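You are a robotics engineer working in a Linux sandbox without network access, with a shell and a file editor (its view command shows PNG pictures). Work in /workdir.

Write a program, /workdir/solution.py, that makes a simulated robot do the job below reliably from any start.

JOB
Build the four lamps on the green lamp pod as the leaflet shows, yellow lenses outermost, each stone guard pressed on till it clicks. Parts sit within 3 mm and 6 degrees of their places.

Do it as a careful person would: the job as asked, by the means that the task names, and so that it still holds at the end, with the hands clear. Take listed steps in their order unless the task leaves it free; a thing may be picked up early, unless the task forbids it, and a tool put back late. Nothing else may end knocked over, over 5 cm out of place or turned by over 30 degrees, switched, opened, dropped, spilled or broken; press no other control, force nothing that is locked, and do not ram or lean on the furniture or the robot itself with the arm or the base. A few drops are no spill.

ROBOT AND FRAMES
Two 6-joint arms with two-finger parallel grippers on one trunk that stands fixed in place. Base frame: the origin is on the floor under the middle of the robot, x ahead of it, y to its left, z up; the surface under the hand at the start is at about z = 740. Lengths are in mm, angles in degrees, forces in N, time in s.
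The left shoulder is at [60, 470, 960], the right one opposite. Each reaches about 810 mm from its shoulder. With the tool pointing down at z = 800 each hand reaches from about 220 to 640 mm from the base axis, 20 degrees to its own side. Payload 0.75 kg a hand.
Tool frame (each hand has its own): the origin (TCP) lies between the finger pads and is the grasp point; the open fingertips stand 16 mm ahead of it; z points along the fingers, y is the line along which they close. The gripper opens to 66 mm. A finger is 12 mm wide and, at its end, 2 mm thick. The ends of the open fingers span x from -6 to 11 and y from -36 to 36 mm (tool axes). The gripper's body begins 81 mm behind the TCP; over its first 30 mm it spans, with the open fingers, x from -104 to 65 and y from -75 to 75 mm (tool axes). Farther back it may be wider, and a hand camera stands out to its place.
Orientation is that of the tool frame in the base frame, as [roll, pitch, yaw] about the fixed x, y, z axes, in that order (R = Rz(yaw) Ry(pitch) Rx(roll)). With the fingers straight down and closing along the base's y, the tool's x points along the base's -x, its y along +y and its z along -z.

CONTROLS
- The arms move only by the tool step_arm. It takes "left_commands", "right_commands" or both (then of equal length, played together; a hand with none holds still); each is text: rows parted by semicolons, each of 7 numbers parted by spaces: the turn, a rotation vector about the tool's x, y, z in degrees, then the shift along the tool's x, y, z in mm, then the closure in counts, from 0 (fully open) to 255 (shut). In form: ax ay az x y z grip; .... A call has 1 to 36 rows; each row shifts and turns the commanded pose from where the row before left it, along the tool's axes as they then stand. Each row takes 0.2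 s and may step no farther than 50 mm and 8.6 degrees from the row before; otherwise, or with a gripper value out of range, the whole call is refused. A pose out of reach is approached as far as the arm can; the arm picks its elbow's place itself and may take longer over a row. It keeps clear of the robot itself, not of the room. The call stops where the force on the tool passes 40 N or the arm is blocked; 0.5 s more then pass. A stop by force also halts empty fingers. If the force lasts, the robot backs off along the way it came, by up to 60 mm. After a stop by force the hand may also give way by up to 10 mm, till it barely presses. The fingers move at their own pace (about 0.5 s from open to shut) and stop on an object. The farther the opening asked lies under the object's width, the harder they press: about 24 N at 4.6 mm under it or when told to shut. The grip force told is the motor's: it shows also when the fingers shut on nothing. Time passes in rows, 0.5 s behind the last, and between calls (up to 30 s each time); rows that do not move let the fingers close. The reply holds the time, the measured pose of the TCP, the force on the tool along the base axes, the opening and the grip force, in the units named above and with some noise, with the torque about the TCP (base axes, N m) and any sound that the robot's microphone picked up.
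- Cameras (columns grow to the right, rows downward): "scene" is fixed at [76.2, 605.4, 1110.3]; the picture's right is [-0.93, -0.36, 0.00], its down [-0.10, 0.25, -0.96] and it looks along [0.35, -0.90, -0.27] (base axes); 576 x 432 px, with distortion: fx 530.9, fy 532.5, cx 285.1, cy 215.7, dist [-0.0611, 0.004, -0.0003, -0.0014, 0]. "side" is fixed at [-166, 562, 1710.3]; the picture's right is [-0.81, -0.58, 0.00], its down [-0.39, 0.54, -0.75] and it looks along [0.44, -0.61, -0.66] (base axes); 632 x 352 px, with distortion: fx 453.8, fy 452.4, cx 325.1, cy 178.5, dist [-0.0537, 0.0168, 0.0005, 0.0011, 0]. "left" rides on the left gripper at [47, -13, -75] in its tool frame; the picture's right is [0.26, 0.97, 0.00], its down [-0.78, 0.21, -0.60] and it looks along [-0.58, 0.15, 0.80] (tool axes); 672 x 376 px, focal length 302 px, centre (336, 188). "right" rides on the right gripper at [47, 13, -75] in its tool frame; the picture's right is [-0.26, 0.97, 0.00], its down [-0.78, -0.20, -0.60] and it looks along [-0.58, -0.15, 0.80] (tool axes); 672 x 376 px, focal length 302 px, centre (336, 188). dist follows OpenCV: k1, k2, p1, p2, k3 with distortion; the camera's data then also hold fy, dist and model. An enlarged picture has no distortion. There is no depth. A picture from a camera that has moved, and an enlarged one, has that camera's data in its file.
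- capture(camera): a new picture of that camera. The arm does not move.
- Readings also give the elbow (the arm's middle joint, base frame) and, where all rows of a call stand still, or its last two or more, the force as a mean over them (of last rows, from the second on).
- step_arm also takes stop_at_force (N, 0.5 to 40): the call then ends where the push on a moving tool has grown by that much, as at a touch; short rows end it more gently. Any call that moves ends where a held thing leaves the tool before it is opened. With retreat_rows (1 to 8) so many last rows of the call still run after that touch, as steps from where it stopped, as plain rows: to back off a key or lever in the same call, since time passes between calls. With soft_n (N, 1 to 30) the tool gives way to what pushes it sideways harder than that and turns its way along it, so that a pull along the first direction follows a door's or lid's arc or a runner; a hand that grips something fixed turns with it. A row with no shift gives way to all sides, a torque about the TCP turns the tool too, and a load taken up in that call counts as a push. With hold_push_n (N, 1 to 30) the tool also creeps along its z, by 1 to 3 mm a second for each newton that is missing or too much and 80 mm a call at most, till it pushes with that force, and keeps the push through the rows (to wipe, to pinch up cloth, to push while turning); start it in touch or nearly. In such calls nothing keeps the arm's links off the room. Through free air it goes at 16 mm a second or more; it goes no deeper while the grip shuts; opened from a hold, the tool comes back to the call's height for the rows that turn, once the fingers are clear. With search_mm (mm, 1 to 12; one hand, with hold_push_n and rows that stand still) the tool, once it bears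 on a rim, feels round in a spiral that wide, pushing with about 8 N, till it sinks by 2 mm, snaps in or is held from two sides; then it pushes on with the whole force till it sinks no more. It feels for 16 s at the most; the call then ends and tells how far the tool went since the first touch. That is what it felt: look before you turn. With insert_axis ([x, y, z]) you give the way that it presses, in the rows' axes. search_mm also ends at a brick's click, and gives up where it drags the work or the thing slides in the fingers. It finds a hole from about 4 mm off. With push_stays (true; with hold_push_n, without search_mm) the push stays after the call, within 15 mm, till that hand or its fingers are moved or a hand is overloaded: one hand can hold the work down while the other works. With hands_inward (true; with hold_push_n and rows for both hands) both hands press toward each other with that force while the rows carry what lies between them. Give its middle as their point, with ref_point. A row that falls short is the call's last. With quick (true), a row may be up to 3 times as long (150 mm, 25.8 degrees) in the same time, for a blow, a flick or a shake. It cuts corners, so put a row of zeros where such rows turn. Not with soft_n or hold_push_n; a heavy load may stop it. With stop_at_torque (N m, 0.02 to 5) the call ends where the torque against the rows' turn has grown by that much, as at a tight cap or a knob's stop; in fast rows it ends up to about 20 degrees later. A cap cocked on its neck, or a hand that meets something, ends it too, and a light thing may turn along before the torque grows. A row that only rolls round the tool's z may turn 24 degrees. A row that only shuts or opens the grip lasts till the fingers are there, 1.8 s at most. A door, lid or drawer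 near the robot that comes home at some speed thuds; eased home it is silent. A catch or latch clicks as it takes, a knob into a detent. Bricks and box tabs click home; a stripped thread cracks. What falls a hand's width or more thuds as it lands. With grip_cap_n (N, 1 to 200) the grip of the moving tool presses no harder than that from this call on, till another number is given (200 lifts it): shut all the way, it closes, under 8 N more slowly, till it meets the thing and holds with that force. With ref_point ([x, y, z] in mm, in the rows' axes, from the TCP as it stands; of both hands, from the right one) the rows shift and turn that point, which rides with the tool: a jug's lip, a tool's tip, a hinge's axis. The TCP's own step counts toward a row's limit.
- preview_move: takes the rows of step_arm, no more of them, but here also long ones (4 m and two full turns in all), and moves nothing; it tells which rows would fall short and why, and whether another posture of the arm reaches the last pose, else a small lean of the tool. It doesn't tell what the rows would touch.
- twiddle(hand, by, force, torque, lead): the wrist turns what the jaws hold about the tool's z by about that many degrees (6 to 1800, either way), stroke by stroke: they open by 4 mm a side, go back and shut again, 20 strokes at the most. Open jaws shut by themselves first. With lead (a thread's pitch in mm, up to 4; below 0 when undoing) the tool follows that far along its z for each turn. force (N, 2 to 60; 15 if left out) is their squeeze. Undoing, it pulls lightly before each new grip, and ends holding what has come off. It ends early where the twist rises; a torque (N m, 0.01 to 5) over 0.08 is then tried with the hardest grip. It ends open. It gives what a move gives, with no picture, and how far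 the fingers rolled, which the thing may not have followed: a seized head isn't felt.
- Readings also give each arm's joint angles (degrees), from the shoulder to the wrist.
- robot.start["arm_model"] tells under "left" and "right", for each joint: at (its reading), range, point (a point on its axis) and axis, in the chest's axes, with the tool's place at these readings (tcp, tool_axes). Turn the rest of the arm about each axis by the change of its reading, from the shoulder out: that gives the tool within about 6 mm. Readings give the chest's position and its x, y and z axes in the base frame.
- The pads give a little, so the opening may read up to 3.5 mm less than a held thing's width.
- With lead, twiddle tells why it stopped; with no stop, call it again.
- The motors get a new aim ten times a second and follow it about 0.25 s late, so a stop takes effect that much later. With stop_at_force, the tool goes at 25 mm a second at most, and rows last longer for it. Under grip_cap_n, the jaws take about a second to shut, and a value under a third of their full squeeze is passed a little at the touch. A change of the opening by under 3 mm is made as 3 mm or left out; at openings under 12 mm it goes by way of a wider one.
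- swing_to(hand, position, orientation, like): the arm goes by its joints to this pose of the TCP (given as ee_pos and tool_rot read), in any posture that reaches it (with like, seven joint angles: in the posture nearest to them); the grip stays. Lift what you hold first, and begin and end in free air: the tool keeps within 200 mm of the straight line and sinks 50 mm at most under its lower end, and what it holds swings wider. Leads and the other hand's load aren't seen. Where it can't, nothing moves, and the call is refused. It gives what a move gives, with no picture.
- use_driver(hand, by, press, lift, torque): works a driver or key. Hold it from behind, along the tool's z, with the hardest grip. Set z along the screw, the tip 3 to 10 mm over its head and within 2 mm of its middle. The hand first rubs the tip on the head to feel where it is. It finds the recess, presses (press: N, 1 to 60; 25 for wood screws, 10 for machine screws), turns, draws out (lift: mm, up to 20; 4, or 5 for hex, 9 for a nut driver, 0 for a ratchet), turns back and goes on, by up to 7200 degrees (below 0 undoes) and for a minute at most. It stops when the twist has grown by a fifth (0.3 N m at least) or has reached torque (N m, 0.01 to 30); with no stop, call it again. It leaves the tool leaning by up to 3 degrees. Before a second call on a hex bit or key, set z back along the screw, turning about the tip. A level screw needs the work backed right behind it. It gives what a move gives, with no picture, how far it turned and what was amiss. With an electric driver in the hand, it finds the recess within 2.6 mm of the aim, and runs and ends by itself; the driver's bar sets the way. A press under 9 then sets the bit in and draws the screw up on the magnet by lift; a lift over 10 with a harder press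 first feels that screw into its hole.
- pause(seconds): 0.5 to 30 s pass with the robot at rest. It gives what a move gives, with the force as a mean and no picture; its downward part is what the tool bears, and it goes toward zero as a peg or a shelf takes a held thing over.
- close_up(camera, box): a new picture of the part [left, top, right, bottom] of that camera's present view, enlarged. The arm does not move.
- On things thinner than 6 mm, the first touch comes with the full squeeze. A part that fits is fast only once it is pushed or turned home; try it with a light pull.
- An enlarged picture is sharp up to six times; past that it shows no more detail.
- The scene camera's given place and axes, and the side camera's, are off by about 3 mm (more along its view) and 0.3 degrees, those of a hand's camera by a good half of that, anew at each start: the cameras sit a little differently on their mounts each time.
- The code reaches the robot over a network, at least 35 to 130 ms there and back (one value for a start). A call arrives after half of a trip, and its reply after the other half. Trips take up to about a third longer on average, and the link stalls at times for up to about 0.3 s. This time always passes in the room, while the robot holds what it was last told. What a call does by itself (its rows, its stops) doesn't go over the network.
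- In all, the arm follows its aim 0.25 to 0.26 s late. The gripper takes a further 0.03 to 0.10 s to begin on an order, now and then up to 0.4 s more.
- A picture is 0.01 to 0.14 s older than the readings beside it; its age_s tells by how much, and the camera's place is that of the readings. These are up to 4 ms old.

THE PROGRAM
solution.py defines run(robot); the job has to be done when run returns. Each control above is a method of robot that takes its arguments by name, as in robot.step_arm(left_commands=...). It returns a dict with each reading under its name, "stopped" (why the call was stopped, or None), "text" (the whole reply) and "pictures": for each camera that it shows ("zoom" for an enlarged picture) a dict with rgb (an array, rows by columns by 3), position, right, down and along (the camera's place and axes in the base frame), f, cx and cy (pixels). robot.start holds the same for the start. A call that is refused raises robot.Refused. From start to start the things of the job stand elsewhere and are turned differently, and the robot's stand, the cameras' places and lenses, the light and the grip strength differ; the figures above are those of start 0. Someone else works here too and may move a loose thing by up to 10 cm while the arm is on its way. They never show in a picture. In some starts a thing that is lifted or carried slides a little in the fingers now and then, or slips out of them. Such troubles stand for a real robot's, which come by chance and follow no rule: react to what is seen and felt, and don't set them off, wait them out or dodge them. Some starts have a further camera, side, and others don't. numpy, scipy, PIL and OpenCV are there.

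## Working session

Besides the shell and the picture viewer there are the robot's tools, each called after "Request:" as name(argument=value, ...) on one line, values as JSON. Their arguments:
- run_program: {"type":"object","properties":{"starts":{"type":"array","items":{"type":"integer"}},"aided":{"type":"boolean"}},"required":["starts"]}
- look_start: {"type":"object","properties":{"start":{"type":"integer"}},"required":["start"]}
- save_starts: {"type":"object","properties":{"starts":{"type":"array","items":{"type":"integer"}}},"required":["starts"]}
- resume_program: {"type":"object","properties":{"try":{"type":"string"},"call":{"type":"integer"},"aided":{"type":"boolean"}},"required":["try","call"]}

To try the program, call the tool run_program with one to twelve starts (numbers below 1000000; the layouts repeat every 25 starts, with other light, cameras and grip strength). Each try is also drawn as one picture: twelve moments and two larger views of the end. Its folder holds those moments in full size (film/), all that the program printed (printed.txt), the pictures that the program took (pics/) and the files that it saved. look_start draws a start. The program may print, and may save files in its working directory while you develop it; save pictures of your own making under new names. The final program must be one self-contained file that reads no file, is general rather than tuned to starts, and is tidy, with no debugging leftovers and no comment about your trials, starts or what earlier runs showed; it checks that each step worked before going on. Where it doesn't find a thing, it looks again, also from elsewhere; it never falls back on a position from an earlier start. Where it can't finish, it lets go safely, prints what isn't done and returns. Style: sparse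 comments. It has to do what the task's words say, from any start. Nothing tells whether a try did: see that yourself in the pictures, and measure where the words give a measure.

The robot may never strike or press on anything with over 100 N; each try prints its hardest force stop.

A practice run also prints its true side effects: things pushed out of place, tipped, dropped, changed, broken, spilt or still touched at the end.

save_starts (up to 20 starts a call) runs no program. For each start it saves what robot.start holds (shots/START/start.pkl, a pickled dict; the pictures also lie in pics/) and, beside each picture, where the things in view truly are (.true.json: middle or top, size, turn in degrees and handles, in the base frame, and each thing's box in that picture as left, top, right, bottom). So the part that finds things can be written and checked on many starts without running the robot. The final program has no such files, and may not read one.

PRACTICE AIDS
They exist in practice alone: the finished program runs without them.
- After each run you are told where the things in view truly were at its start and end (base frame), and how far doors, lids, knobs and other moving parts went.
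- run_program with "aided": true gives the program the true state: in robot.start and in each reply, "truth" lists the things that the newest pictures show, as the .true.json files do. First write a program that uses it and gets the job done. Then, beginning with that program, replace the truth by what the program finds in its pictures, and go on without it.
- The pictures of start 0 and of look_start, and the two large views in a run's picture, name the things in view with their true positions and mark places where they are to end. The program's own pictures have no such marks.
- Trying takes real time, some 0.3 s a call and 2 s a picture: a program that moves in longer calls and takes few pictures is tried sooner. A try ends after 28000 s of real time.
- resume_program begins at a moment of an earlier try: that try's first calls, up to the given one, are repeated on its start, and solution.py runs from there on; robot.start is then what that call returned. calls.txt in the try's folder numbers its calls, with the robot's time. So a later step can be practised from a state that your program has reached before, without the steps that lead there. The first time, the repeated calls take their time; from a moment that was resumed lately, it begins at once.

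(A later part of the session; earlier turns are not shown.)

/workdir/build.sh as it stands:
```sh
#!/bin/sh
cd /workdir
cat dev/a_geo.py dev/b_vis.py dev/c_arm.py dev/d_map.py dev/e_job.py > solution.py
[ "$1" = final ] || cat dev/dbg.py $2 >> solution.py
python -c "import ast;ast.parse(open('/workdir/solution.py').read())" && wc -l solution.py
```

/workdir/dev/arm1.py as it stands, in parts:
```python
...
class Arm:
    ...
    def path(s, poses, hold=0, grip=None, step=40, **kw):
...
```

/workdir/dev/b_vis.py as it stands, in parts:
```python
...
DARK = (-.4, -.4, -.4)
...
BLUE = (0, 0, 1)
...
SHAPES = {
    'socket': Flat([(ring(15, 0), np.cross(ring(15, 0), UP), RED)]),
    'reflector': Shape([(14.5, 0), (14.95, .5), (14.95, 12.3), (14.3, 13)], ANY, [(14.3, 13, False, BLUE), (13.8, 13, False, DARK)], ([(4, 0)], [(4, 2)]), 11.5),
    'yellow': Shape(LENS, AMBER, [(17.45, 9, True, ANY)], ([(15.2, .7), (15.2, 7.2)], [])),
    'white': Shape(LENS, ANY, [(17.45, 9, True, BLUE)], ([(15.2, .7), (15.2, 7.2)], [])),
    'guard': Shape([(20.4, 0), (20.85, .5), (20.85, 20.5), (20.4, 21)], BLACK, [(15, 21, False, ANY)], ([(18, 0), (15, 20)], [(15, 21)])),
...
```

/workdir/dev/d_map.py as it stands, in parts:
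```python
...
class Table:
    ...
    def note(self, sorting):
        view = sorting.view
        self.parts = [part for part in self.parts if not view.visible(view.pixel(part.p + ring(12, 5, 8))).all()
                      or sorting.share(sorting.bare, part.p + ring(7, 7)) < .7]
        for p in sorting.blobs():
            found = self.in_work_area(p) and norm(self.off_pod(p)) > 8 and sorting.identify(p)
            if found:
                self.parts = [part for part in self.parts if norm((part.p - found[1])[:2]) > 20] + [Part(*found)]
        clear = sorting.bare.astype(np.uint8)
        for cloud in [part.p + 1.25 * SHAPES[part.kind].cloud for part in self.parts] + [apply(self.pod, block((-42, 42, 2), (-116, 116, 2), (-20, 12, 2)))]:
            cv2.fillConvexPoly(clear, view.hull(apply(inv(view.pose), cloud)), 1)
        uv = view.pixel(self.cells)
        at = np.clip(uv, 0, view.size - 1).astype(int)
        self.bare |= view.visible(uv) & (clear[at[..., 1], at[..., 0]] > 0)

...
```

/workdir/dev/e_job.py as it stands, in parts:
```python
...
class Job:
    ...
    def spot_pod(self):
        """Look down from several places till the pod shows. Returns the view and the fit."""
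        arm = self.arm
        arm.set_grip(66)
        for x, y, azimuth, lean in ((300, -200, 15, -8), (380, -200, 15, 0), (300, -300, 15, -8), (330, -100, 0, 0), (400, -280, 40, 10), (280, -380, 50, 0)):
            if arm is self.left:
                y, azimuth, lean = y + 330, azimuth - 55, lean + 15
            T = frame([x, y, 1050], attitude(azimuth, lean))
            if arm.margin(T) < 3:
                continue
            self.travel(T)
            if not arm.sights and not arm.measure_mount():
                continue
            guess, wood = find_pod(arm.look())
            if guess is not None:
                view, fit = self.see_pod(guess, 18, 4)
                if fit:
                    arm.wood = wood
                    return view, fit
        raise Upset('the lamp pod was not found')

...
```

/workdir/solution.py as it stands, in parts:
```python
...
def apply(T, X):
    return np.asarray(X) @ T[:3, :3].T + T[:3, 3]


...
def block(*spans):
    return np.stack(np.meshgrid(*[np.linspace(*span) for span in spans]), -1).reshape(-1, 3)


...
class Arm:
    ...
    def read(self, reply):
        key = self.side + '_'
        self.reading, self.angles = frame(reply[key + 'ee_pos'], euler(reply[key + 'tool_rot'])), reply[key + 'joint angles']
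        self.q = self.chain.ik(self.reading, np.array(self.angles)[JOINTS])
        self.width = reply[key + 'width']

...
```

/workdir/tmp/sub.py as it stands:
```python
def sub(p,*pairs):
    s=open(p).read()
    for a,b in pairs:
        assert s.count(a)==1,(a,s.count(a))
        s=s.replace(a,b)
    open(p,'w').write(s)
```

```bash
cd /workdir && python - <<'E'
import sys; sys.path.insert(0,'tmp')
from sub import sub
sub('dev/b_vis.py',("""ANY, [(14.3, 13, False, BLUE), (13.8, 13, False, DARK)], ([(4, 0)], [(4, 2)]), 11.5),""","""ANY, [(14.3, 13, False, BLUE), (13.8, 13, False, DARK)],
                       ([(4, 0)], [(4, 2)]), 11.5),"""))
sub('dev/d_map.py',("""        for cloud in [part.p + 1.25 * SHAPES[part.kind].cloud for part in self.parts] + [apply(self.pod, block((-42, 42, 2), (-116, 116, 2), (-20, 12, 2)))]:
""","""        pod = apply(self.pod, block((-42, 42, 2), (-116, 116, 2), (-20, 12, 2)))
        for cloud in [pod] + [part.p + 1.25 * SHAPES[part.kind].cloud for part in self.parts]:
"""))
sub('dev/e_job.py',("""((300, -200, 15, -8), (380, -200, 15, 0), (300, -300, 15, -8), (330, -100, 0, 0), (400, -280, 40, 10), (280, -380, 50, 0)):""","""((300, -200, 15, -8), (380, -200, 15, 0), (300, -300, 15, -8),
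                                    (330, -100, 0, 0), (400, -280, 40, 10), (280, -380, 50, 0)):"""))
E
./build.sh final; python - <<'E'
import ast,re,collections
s=open('/workdir/solution.py').read(); t=ast.parse(s)
defs=set()
for n in ast.walk(t):
    if isinstance(n,(ast.FunctionDef,ast.ClassDef)): defs.add(n.name)
    if isinstance(n,ast.Name) and isinstance(n.ctx,ast.Store): defs.add(n.id)
    if isinstance(n,ast.Attribute) and isinstance(n.ctx,ast.Store): defs.add(n.attr)
    if isinstance(n,ast.alias): defs.add(n.asname or n.name)
loads=collections.Counter([n.id for n in ast.walk(t) if isinstance(n,ast.Name) and isinstance(n.ctx,ast.Load)]+[n.attr for n in ast.walk(t) if isinstance(n,ast.Attribute) and isinstance(n.ctx,ast.Load)])
print('unused',[d for d in defs if not loads[d]])
for f in ast.walk(t):
    if isinstance(f,ast.FunctionDef):
        st={n.id for n in ast.walk(f) if isinstance(n,ast.Name) and isinstance(n.ctx,ast.Store)}|{a.arg for a in f.args.args}
        ld={n.id for n in ast.walk(f) if isinstance(n,ast.Name) and isinstance(n.ctx,ast.Load)}
        if st-ld-{'_','self'}: print(f.name,st-ld)
print(re.findall(r'open\(|pickle|truth|\.load',s))
E
./build.sh
```

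```text
1626 solution.py
unused ['_', '__init__', 'run']
outline {'T'}
[]
1731 solution.py
```

Request:
run_program(starts=[207,212,222,206,211,219,215,223])

```text
start 207: the program ran to its end; ended at 888 s after 460 calls; force stops 0; side effects: none; picture: runs/048_start207/film.png
truly, at the start (base frame, mm): reflector middle [467.0, 65.0, 746.0], turned 76.0 degrees; yellow lamp lens middle [601.0, 66.0, 746.0], turned 61.0 degrees; reflector middle [371.0, 15.0, 746.0], turned -152.0 degrees; white lamp lens middle [325.0, -76.0, 746.0], turned 23.0 degrees; reflector middle [377.0, 131.0, 746.0], turned 20.0 degrees; white lamp lens middle [566.0, -352.0, 746.0], turned 148.0 degrees; reflector middle [460.0, -42.0, 746.0], turned -148.0 degrees; yellow lamp lens middle [388.0, -181.0, 746.0], turned -126.0 degrees; stone guard middle [435.0, -429.0, 750.0], turned 49.0 degrees; stone guard middle [474.0, -211.0, 750.0], turned 161.0 degrees; stone guard middle [531.0, -3.0, 750.0], turned -162.0 degrees; stone guard middle [426.0, -280.0, 750.0], turned 83.0 degrees; red terminal middle [467.0, 145.0, 767.0], turned -90.0 degrees; black terminal middle [513.0, 145.0, 767.0], turned -90.0 degrees; green cell middle [455.0, 227.0, 759.0], turned -90.0 degrees; terminal board middle [512.0, 145.0, 746.0], turned -90.0 degrees
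truly, at the end (base frame, mm): reflector middle [568.0, -173.0, 766.0], turned 56.0 degrees; yellow lamp lens middle [569.0, -227.0, 772.0], turned -30.0 degrees; reflector middle [566.0, -65.0, 766.0], turned -152.0 degrees; white lamp lens middle [567.0, -119.0, 772.0], turned -5.0 degrees; reflector middle [568.0, -227.0, 766.0], turned -33.0 degrees; white lamp lens middle [568.0, -173.0, 772.0], turned 162.0 degrees; reflector middle [567.0, -119.0, 766.0], turned -162.0 degrees; yellow lamp lens middle [566.0, -65.0, 772.0], turned -130.0 degrees; stone guard middle [567.0, -119.0, 771.0], turned 90.0 degrees; stone guard middle [566.0, -65.0, 771.0], turned 151.0 degrees; stone guard middle [568.0, -227.0, 771.0], turned 151.0 degrees; stone guard middle [567.0, -173.0, 771.0], turned 91.0 degrees; cell strap middle [375.0, 340.0, 749.0], turned -90.0 degrees; green cell middle [455.0, 407.0, 759.0], turned -90.0 degrees; green cell middle [455.0, 361.0, 759.0], turned -90.0 degrees; green cell middle [455.0, 315.0, 759.0], turned -90.0 degrees
All four lamps are built, and each stone guard has clicked.

start 212: the program ran to its end; ended at 819 s after 422 calls; force stops 0; side effects: none; picture: runs/048_start212/film.png
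truly, at the start (base frame, mm): reflector middle [434.0, 77.0, 746.0], turned -42.0 degrees; yellow lamp lens middle [650.0, -336.0, 746.0], turned -93.0 degrees; reflector middle [468.0, -116.0, 746.0], turned 29.0 degrees; white lamp lens middle [577.0, -239.0, 746.0], turned -38.0 degrees; reflector middle [473.0, -249.0, 746.0], turned 37.0 degrees; white lamp lens middle [467.0, -59.0, 746.0], turned -4.0 degrees; reflector middle [520.0, -178.0, 746.0], turned 51.0 degrees; yellow lamp lens middle [604.0, 41.0, 746.0], turned 4.0 degrees; stone guard middle [583.0, -87.0, 750.0], turned 153.0 degrees; stone guard middle [397.0, -221.0, 750.0], turned -100.0 degrees; stone guard middle [469.0, -365.0, 750.0], turned -58.0 degrees; stone guard middle [561.0, -351.0, 750.0], turned 143.0 degrees; red terminal middle [567.0, 145.0, 767.0], turned -90.0 degrees; black terminal middle [613.0, 145.0, 767.0], turned -90.0 degrees; green cell middle [555.0, 227.0, 759.0], turned -90.0 degrees; terminal board middle [612.0, 145.0, 746.0], turned -90.0 degrees
truly, at the end (base frame, mm): reflector middle [672.0, -69.0, 766.0], turned -97.0 degrees; yellow lamp lens middle [672.0, -69.0, 772.0], turned -77.0 degrees; reflector middle [672.0, -177.0, 766.0], turned 10.0 degrees; white lamp lens middle [672.0, -177.0, 772.0], turned -37.0 degrees; reflector middle [673.0, -231.0, 766.0], turned 30.0 degrees; white lamp lens middle [672.0, -124.0, 772.0], turned -20.0 degrees; reflector middle [672.0, -123.0, 766.0], turned 5.0 degrees; yellow lamp lens middle [673.0, -231.0, 772.0], turned -49.0 degrees; stone guard middle [672.0, -69.0, 771.0], turned 148.0 degrees; stone guard middle [673.0, -231.0, 771.0], turned -91.0 degrees; stone guard middle [673.0, -177.0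, 771.0], turned -32.0 degrees; stone guard middle [673.0, -123.0, 771.0], turned 151.0 degrees; cell strap middle [475.0, 340.0, 749.0], turned -90.0 degrees; green cell middle [555.0, 453.0, 759.0], turned -90.0 degrees; green cell middle [555.0, 407.0, 759.0], turned -90.0 degrees; green cell middle [555.0, 361.0, 759.0], turned -90.0 degrees
All four lamps are built, and each stone guard has clicked.

start 222: the program ran to its end; ended at 796 s after 429 calls; force stops 0; side effects: none; picture: runs/048_start222/film.png
truly, at the start (base frame, mm): reflector middle [458.0, -67.0, 746.0], turned -31.0 degrees; yellow lamp lens middle [581.0, -319.0, 746.0], turned 119.0 degrees; reflector middle [477.0, -188.0, 746.0], turned 42.0 degrees; white lamp lens middle [303.0, -28.0, 746.0], turned 177.0 degrees; reflector middle [369.0, -121.0, 746.0], turned -80.0 degrees; white lamp lens middle [391.0, -241.0, 746.0], turned 124.0 degrees; reflector middle [327.0, -262.0, 746.0], turned -128.0 degrees; yellow lamp lens middle [536.0, 50.0, 746.0], turned 132.0 degrees; stone guard middle [469.0, -358.0, 750.0], turned 128.0 degrees; stone guard middle [462.0, -277.0, 750.0], turned 144.0 degrees; stone guard middle [521.0, -462.0, 750.0], turned -145.0 degrees; stone guard middle [390.0, -368.0, 750.0], turned 59.0 degrees; red terminal middle [467.0, 145.0, 767.0], turned -90.0 degrees; black terminal middle [513.0, 145.0, 767.0], turned -90.0 degrees; terminal board middle [512.0, 145.0, 746.0], turned -90.0 degrees; green cell middle [455.0, 227.0, 759.0], turned -90.0 degrees
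truly, at the end (base frame, mm): reflector middle [567.0, -122.0, 766.0], turned -42.0 degrees; yellow lamp lens middle [567.0, -68.0, 772.0], turned 132.0 degrees; reflector middle [567.0, -68.0, 766.0], turned 47.0 degrees; white lamp lens middle [568.0, -175.0, 772.0], turned 149.0 degrees; reflector middle [569.0, -229.0, 766.0], turned -100.0 degrees; white lamp lens middle [568.0, -122.0, 772.0], turned 124.0 degrees; reflector middle [568.0, -176.0, 766.0], turned -134.0 degrees; yellow lamp lens middle [569.0, -229.0, 772.0], turned 112.0 degrees; stone guard middle [568.0, -122.0, 771.0], turned 151.0 degrees; stone guard middle [569.0, -229.0, 771.0], turned 151.0 degrees; stone guard middle [567.0, -68.0, 771.0], turned -89.0 degrees; stone guard middle [568.0, -175.0, 771.0], turned 89.0 degrees; cell strap middle [375.0, 340.0, 749.0], turned -90.0 degrees; green cell middle [455.0, 407.0, 759.0], turned -90.0 degrees; green cell middle [455.0, 361.0, 759.0], turned -90.0 degrees; cell board middle [455.0, 340.0, 746.0], turned -90.0 degrees
All four lamps are built, and each stone guard has clicked.

start 206: the program ran to its end; ended at 773 s after 433 calls; force stops 0; side effects: none; picture: runs/048_start206/film.png
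truly, at the start (base frame, mm): reflector middle [491.0, 31.0, 746.0], turned 36.0 degrees; yellow lamp lens middle [564.0, -13.0, 746.0], turned 163.0 degrees; reflector middle [460.0, -135.0, 746.0], turned -94.0 degrees; white lamp lens middle [423.0, 53.0, 746.0], turned 94.0 degrees; reflector middle [324.0, -239.0, 746.0], turned -87.0 degrees; white lamp lens middle [376.0, -156.0, 746.0], turned 26.0 degrees; reflector middle [351.0, -3.0, 746.0], turned -17.0 degrees; yellow lamp lens middle [441.0, -67.0, 746.0], turned -31.0 degrees; stone guard middle [421.0, -424.0, 750.0], turned 137.0 degrees; stone guard middle [308.0, -123.0, 750.0], turned 38.0 degrees; stone guard middle [432.0, -284.0, 750.0], turned -97.0 degrees; stone guard middle [554.0, -343.0, 750.0], turned -134.0 degrees; red terminal middle [467.0, 145.0, 767.0], turned -90.0 degrees; black terminal middle [513.0, 145.0, 767.0], turned -90.0 degrees; green cell middle [455.0, 227.0, 759.0], turned -90.0 degrees; terminal board middle [512.0, 145.0, 746.0], turned -90.0 degrees
truly, at the end (base frame, mm): reflector middle [573.0, -229.0, 766.0], turned 11.0 degrees; yellow lamp lens middle [574.0, -229.0, 772.0], turned 139.0 degrees; reflector middle [572.0, -121.0, 766.0], turned -99.0 degrees; white lamp lens middle [572.0, -175.0, 772.0], turned 67.0 degrees; reflector middle [572.0, -175.0, 766.0], turned -99.0 degrees; white lamp lens middle [571.0, -121.0, 772.0], turned 21.0 degrees; reflector middle [571.0, -67.0, 766.0], turned -36.0 degrees; yellow lamp lens middle [571.0, -67.0, 772.0], turned -37.0 degrees; stone guard middle [572.0, -121.0, 771.0], turned 152.0 degrees; stone guard middle [571.0, -67.0, 771.0], turned 31.0 degrees; stone guard middle [574.0, -229.0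, 771.0], turned -91.0 degrees; stone guard middle [573.0, -175.0, 771.0], turned -90.0 degrees; cell strap middle [375.0, 340.0, 749.0], turned -90.0 degrees; green cell middle [455.0, 453.0, 759.0], turned -90.0 degrees; green cell middle [455.0, 407.0, 759.0], turned -90.0 degrees; green cell middle [455.0, 361.0, 759.0], turned -90.0 degrees
All four lamps are built, and each stone guard has clicked.

start 211: the program ran to its end; ended at 756 s after 414 calls; force stops 0; side effects: none; picture: runs/048_start211/film.png
truly, at the start (base frame, mm): reflector middle [315.0, -47.0, 746.0], turned -107.0 degrees; yellow lamp lens middle [387.0, 76.0, 746.0], turned 106.0 degrees; reflector middle [485.0, -262.0, 746.0], turned -158.0 degrees; white lamp lens middle [343.0, -255.0, 746.0], turned 85.0 degrees; reflector middle [582.0, 80.0, 746.0], turned -103.0 degrees; white lamp lens middle [412.0, -197.0, 746.0], turned -18.0 degrees; reflector middle [333.0, -104.0, 746.0], turned -116.0 degrees; yellow lamp lens middle [363.0, 12.0, 746.0], turned 114.0 degrees; stone guard middle [320.0, -373.0, 750.0], turned -42.0 degrees; stone guard middle [461.0, -96.0, 750.0], turned -5.0 degrees; stone guard middle [437.0, -22.0, 750.0], turned 63.0 degrees; stone guard middle [421.0, -352.0, 750.0], turned 46.0 degrees; red terminal middle [467.0, 145.0, 767.0], turned -90.0 degrees; black terminal middle [513.0, 145.0, 767.0], turned -90.0 degrees; green cell middle [455.0, 227.0, 759.0], turned -90.0 degrees; terminal board middle [512.0, 145.0, 746.0], turned -90.0 degrees
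truly, at the end (base frame, mm): reflector middle [572.0, -178.0, 766.0], turned -135.0 degrees; yellow lamp lens middle [572.0, -232.0, 772.0], turned 85.0 degrees; reflector middle [569.0, -70.0, 766.0], turned -157.0 degrees; white lamp lens middle [570.0, -124.0, 772.0], turned 83.0 degrees; reflector middle [572.0, -232.0, 766.0], turned -121.0 degrees; white lamp lens middle [572.0, -178.0, 772.0], turned -26.0 degrees; reflector middle [570.0, -124.0, 766.0], turned -134.0 degrees; yellow lamp lens middle [570.0, -71.0, 772.0], turned 90.0 degrees; stone guard middle [573.0, -232.0, 771.0], turned -30.0 degrees; stone guard middle [571.0, -124.0, 771.0], turned -29.0 degrees; stone guard middle [572.0, -178.0, 771.0], turned 30.0 degrees; stone guard middle [570.0, -70.0, 771.0], turned 92.0 degrees; cell strap middle [375.0, 340.0, 749.0], turned -90.0 degrees; green cell middle [455.0, 453.0, 759.0], turned -90.0 degrees; green cell middle [455.0, 407.0, 759.0], turned -90.0 degrees; cell link middle [457.0, 535.0, 766.0], turned -90.0 degrees
All four lamps are built, and each stone guard has clicked.

start 219: the program ran to its end; ended at 760 s after 428 calls; force stops 0; side effects: none; picture: runs/048_start219/film.png
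truly, at the start (base frame, mm): reflector middle [463.0, -220.0, 746.0], turned -92.0 degrees; yellow lamp lens middle [459.0, 22.0, 746.0], turned 31.0 degrees; reflector middle [532.0, 37.0, 746.0], turned -9.0 degrees; white lamp lens middle [491.0, -91.0, 746.0], turned 93.0 degrees; reflector middle [381.0, -53.0, 746.0], turned 139.0 degrees; white lamp lens middle [419.0, -135.0, 746.0], turned -176.0 degrees; reflector middle [346.0, 106.0, 746.0], turned -173.0 degrees; yellow lamp lens middle [400.0, -388.0, 746.0], turned 15.0 degrees; stone guard middle [373.0, -231.0, 750.0], turned 92.0 degrees; stone guard middle [442.0, -315.0, 750.0], turned -180.0 degrees; stone guard middle [316.0, -328.0, 750.0], turned 152.0 degrees; stone guard middle [598.0, -369.0, 750.0], turned 71.0 degrees; red terminal middle [467.0, 145.0, 767.0], turned -90.0 degrees; black terminal middle [513.0, 145.0, 767.0], turned -90.0 degrees; green cell middle [455.0, 227.0, 759.0], turned -90.0 degrees; terminal board middle [512.0, 145.0, 746.0], turned -90.0 degrees
truly, at the end (base frame, mm): reflector middle [572.0, -115.0, 766.0], turned -83.0 degrees; yellow lamp lens middle [578.0, -222.0, 772.0], turned 11.0 degrees; reflector middle [578.0, -222.0, 766.0], turned -42.0 degrees; white lamp lens middle [572.0, -115.0, 772.0], turned 86.0 degrees; reflector middle [569.0, -61.0, 766.0], turned 131.0 degrees; white lamp lens middle [575.0, -169.0, 772.0], turned 164.0 degrees; reflector middle [575.0, -169.0, 766.0], turned 153.0 degrees; yellow lamp lens middle [569.0, -61.0, 772.0], turned 43.0 degrees; stone guard middle [575.0, -168.0, 771.0], turned 93.0 degrees; stone guard middle [572.0, -114.0, 771.0], turned -148.0 degrees; stone guard middle [578.0, -222.0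, 771.0], turned 152.0 degrees; stone guard middle [569.0, -60.0, 771.0], turned 93.0 degrees; cell strap middle [375.0, 340.0, 749.0], turned -90.0 degrees; green cell middle [455.0, 407.0, 759.0], turned -90.0 degrees; green cell middle [455.0, 361.0, 759.0], turned -90.0 degrees; cell board middle [455.0, 340.0, 746.0], turned -90.0 degrees
All four lamps are built, and each stone guard has clicked.

start 215: the program ran to its end; ended at 641 s after 384 calls; force stops 0; side effects: none; picture: runs/048_start215/film.png
truly, at the start (base frame, mm): reflector middle [423.0, 28.0, 746.0], turned -178.0 degrees; yellow lamp lens middle [411.0, -115.0, 746.0], turned -90.0 degrees; reflector middle [472.0, 0.0, 746.0], turned -173.0 degrees; white lamp lens middle [350.0, 56.0, 746.0], turned 51.0 degrees; reflector middle [289.0, 83.0, 746.0], turned 123.0 degrees; white lamp lens middle [337.0, -237.0, 746.0], turned -29.0 degrees; reflector middle [375.0, -29.0, 746.0], turned -31.0 degrees; yellow lamp lens middle [286.0, -150.0, 746.0], turned -107.0 degrees; stone guard middle [413.0, -309.0, 750.0], turned 163.0 degrees; stone guard middle [310.0, -357.0, 750.0], turned -147.0 degrees; stone guard middle [534.0, -332.0, 750.0], turned -81.0 degrees; stone guard middle [391.0, -392.0, 750.0], turned -67.0 degrees; red terminal middle [417.0, 145.0, 767.0], turned -90.0 degrees; black terminal middle [463.0, 145.0, 767.0], turned -90.0 degrees; terminal board middle [462.0, 145.0, 746.0], turned -90.0 degrees; cell link middle [509.0, 145.0, 766.0], turned -90.0 degrees
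truly, at the end (base frame, mm): reflector middle [521.0, -176.0, 766.0], turned 164.0 degrees; yellow lamp lens middle [522.0, -68.0, 772.0], turned -94.0 degrees; reflector middle [521.0, -230.0, 766.0], turned 163.0 degrees; white lamp lens middle [522.0, -176.0, 772.0], turned 22.0 degrees; reflector middle [521.0, -122.0, 766.0], turned 93.0 degrees; white lamp lens middle [521.0, -122.0, 772.0], turned -30.0 degrees; reflector middle [522.0, -68.0, 766.0], turned -44.0 degrees; yellow lamp lens middle [521.0, -229.0, 772.0], turned -142.0 degrees; stone guard middle [521.0, -122.0, 771.0], turned 150.0 degrees; stone guard middle [522.0, -68.0, 771.0], turned -151.0 degrees; stone guard middle [521.0, -230.0, 771.0], turned -90.0 degrees; stone guard middle [521.0, -176.0, 771.0], turned -32.0 degrees; green cell middle [405.0, 453.0, 759.0], turned -90.0 degrees; green cell middle [405.0, 407.0, 759.0], turned -90.0 degrees; cell strap middle [325.0, 340.0, 749.0], turned -90.0 degrees; cell link middle [407.0, 535.0, 766.0], turned -90.0 degrees
All four lamps are built, and each stone guard has clicked.

start 223: the program ran to its end; ended at 741 s after 418 calls; force stops 0; side effects: none; picture: runs/048_start223/film.png
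truly, at the start (base frame, mm): reflector middle [306.0, -160.0, 746.0], turned 24.0 degrees; yellow lamp lens middle [379.0, -142.0, 746.0], turned -98.0 degrees; reflector middle [550.0, 37.0, 746.0], turned -143.0 degrees; white lamp lens middle [442.0, -143.0, 746.0], turned -81.0 degrees; reflector middle [300.0, 40.0, 746.0], turned -75.0 degrees; white lamp lens middle [284.0, -312.0, 746.0], turned 91.0 degrees; reflector middle [367.0, -245.0, 746.0], turned -96.0 degrees; yellow lamp lens middle [440.0, -29.0, 746.0], turned -141.0 degrees; stone guard middle [432.0, -273.0, 750.0], turned 51.0 degrees; stone guard middle [283.0, -59.0, 750.0], turned 32.0 degrees; stone guard middle [485.0, -398.0, 750.0], turned 110.0 degrees; stone guard middle [524.0, -326.0, 750.0], turned -21.0 degrees; red terminal middle [417.0, 145.0, 767.0], turned -90.0 degrees; black terminal middle [463.0, 145.0, 767.0], turned -90.0 degrees; terminal board middle [462.0, 145.0, 746.0], turned -90.0 degrees; cell link middle [509.0, 145.0, 766.0], turned -90.0 degrees
truly, at the end (base frame, mm): reflector middle [519.0, -122.0, 766.0], turned 9.0 degrees; yellow lamp lens middle [521.0, -229.0, 772.0], turned -115.0 degrees; reflector middle [521.0, -230.0, 766.0], turned 161.0 degrees; white lamp lens middle [519.0, -123.0, 772.0], turned -85.0 degrees; reflector middle [520.0, -176.0, 766.0], turned -106.0 degrees; white lamp lens middle [521.0, -176.0, 772.0], turned 92.0 degrees; reflector middle [518.0, -68.0, 766.0], turned -87.0 degrees; yellow lamp lens middle [518.0, -68.0, 772.0], turned -147.0 degrees; stone guard middle [518.0, -68.0, 771.0], turned 90.0 degrees; stone guard middle [521.0, -230.0, 771.0], turned -29.0 degrees; stone guard middle [520.0, -176.0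, 771.0], turned 151.0 degrees; stone guard middle [519.0, -122.0, 771.0], turned 28.0 degrees; green cell middle [405.0, 453.0, 759.0], turned -90.0 degrees; green cell middle [405.0, 407.0, 759.0], turned -90.0 degrees; cell strap middle [325.0, 340.0, 749.0], turned -90.0 degrees; green cell middle [405.0, 361.0, 759.0], turned -90.0 degrees
All four lamps are built, and each stone guard has clicked.
```

```bash
cd /workdir; python tmp/sum.py 048 | grep -v "no place to look" | cut -c1-220; grep -h "calibrated left" runs/048_*/log.txt | cut -c1-120; cp -r dev old/dev_048; ./build.sh final; cp solution.py old/final_048.py; tail -15 solution.py
```

```text
== 048_start206 12 puts, last PUT guard 0 snaps 4 pod moved [6, 10, -1] END call 433 t 792 relays 1 left
== 048_start207 12 puts, last PUT guard 0 snaps 4 pod moved [1, 12, 0] END call 460 t 866 relays 3 left
== 048_start211 12 puts, last PUT guard 0 snaps 4 pod moved [5, 8, 0] END call 414 t 773 relays 1 left
== 048_start212 12 puts, last PUT guard 0 snaps 4 pod moved [6, 9, -2] END call 422 t 814 relays 1 left
== 048_start215 12 puts, last PUT guard 0 snaps 4 pod moved [5, 7, -2] END call 384 t 632 relays 0 
== 048_start219 12 puts, last PUT guard 0 snaps 4 pod moved [6, 15, 1] END call 428 t 763 relays 1 left
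    reflector 3 : again #18 place [ 556.4 -152.   759.4] tilt 0.3 cov 0.96 0.27
== 048_start222 12 puts, last PUT guard 0 snaps 4 pod moved [2, 9, 0] END call 429 t 796 relays 1 left
== 048_start223 12 puts, last PUT guard 0 snaps 4 pod moved [4, 10, 0] END call 418 t 749 relays 1 left
 calibrated left [-1.2  0.7 -0.2 -0.1 -0.2 -1.9] [-19.4   0.3  10.7] 6 [ 562.3 -140.5  760.     0.     0.     1.6]
 calibrated left [-1.   0.2  0.3  0.1 -0.8 -3.2] [-15.9   0.3  -1.2] 6 [ 556.5 -146.9  760.     0.     0.     1.1]
 calibrated left [ 0.9  1.  -0.6 -1.6  1.4 -1.7] [ 4.   0.  -0.3] 6 [ 559.  -164.4  760.     0.     0.    -0. ]
 calibrated left [ 0.8  0.7 -0.5 -3.1  0.   2.2] [-1.6  0.2  8.2] 6 [ 669.8 -150.7  760.     0.     0.     0.2]
 calibrated left [ 0.3  0.8 -1.  -2.6  2.4 -2.1] [-10.3   0.1  -2.3] 6 [ 556.8 -149.1  760.     0.     0.     0.6]
 calibrated left [ 2.   0.3 -0.  -0.9 -1.3  3.4] [14.8 -0.5  3.2] 6 [ 567.2 -168.9  760.     0.     0.    -0.2]
 calibrated left [ 0.5  2.  -2.3 -3.5  1.1  0.4] [-13.8   0.1   1. ] 6 [ 508.3 -153.8  760.     0.     0.     1.4]
1626 solution.py
                self.let_go()
                self.travel(self.arm.home)
                return True
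        return False


def run(robot):
    job = Job(robot)
    built, clear = job.build(), job.withdraw()
    undone = job.flaws + ['the %s on lamp %d from the right' % (NAMES[kind], k + 1) for k, kind in job.todo()]
    if not built and not job.todo():
        undone.append('the last look over the finished pod')
    if not clear:
        undone.append('taking the hand clear')
    print('Not done: %s.' % '; '.join(undone) if undone else 'All four lamps are built, and each stone guard has clicked.')
```

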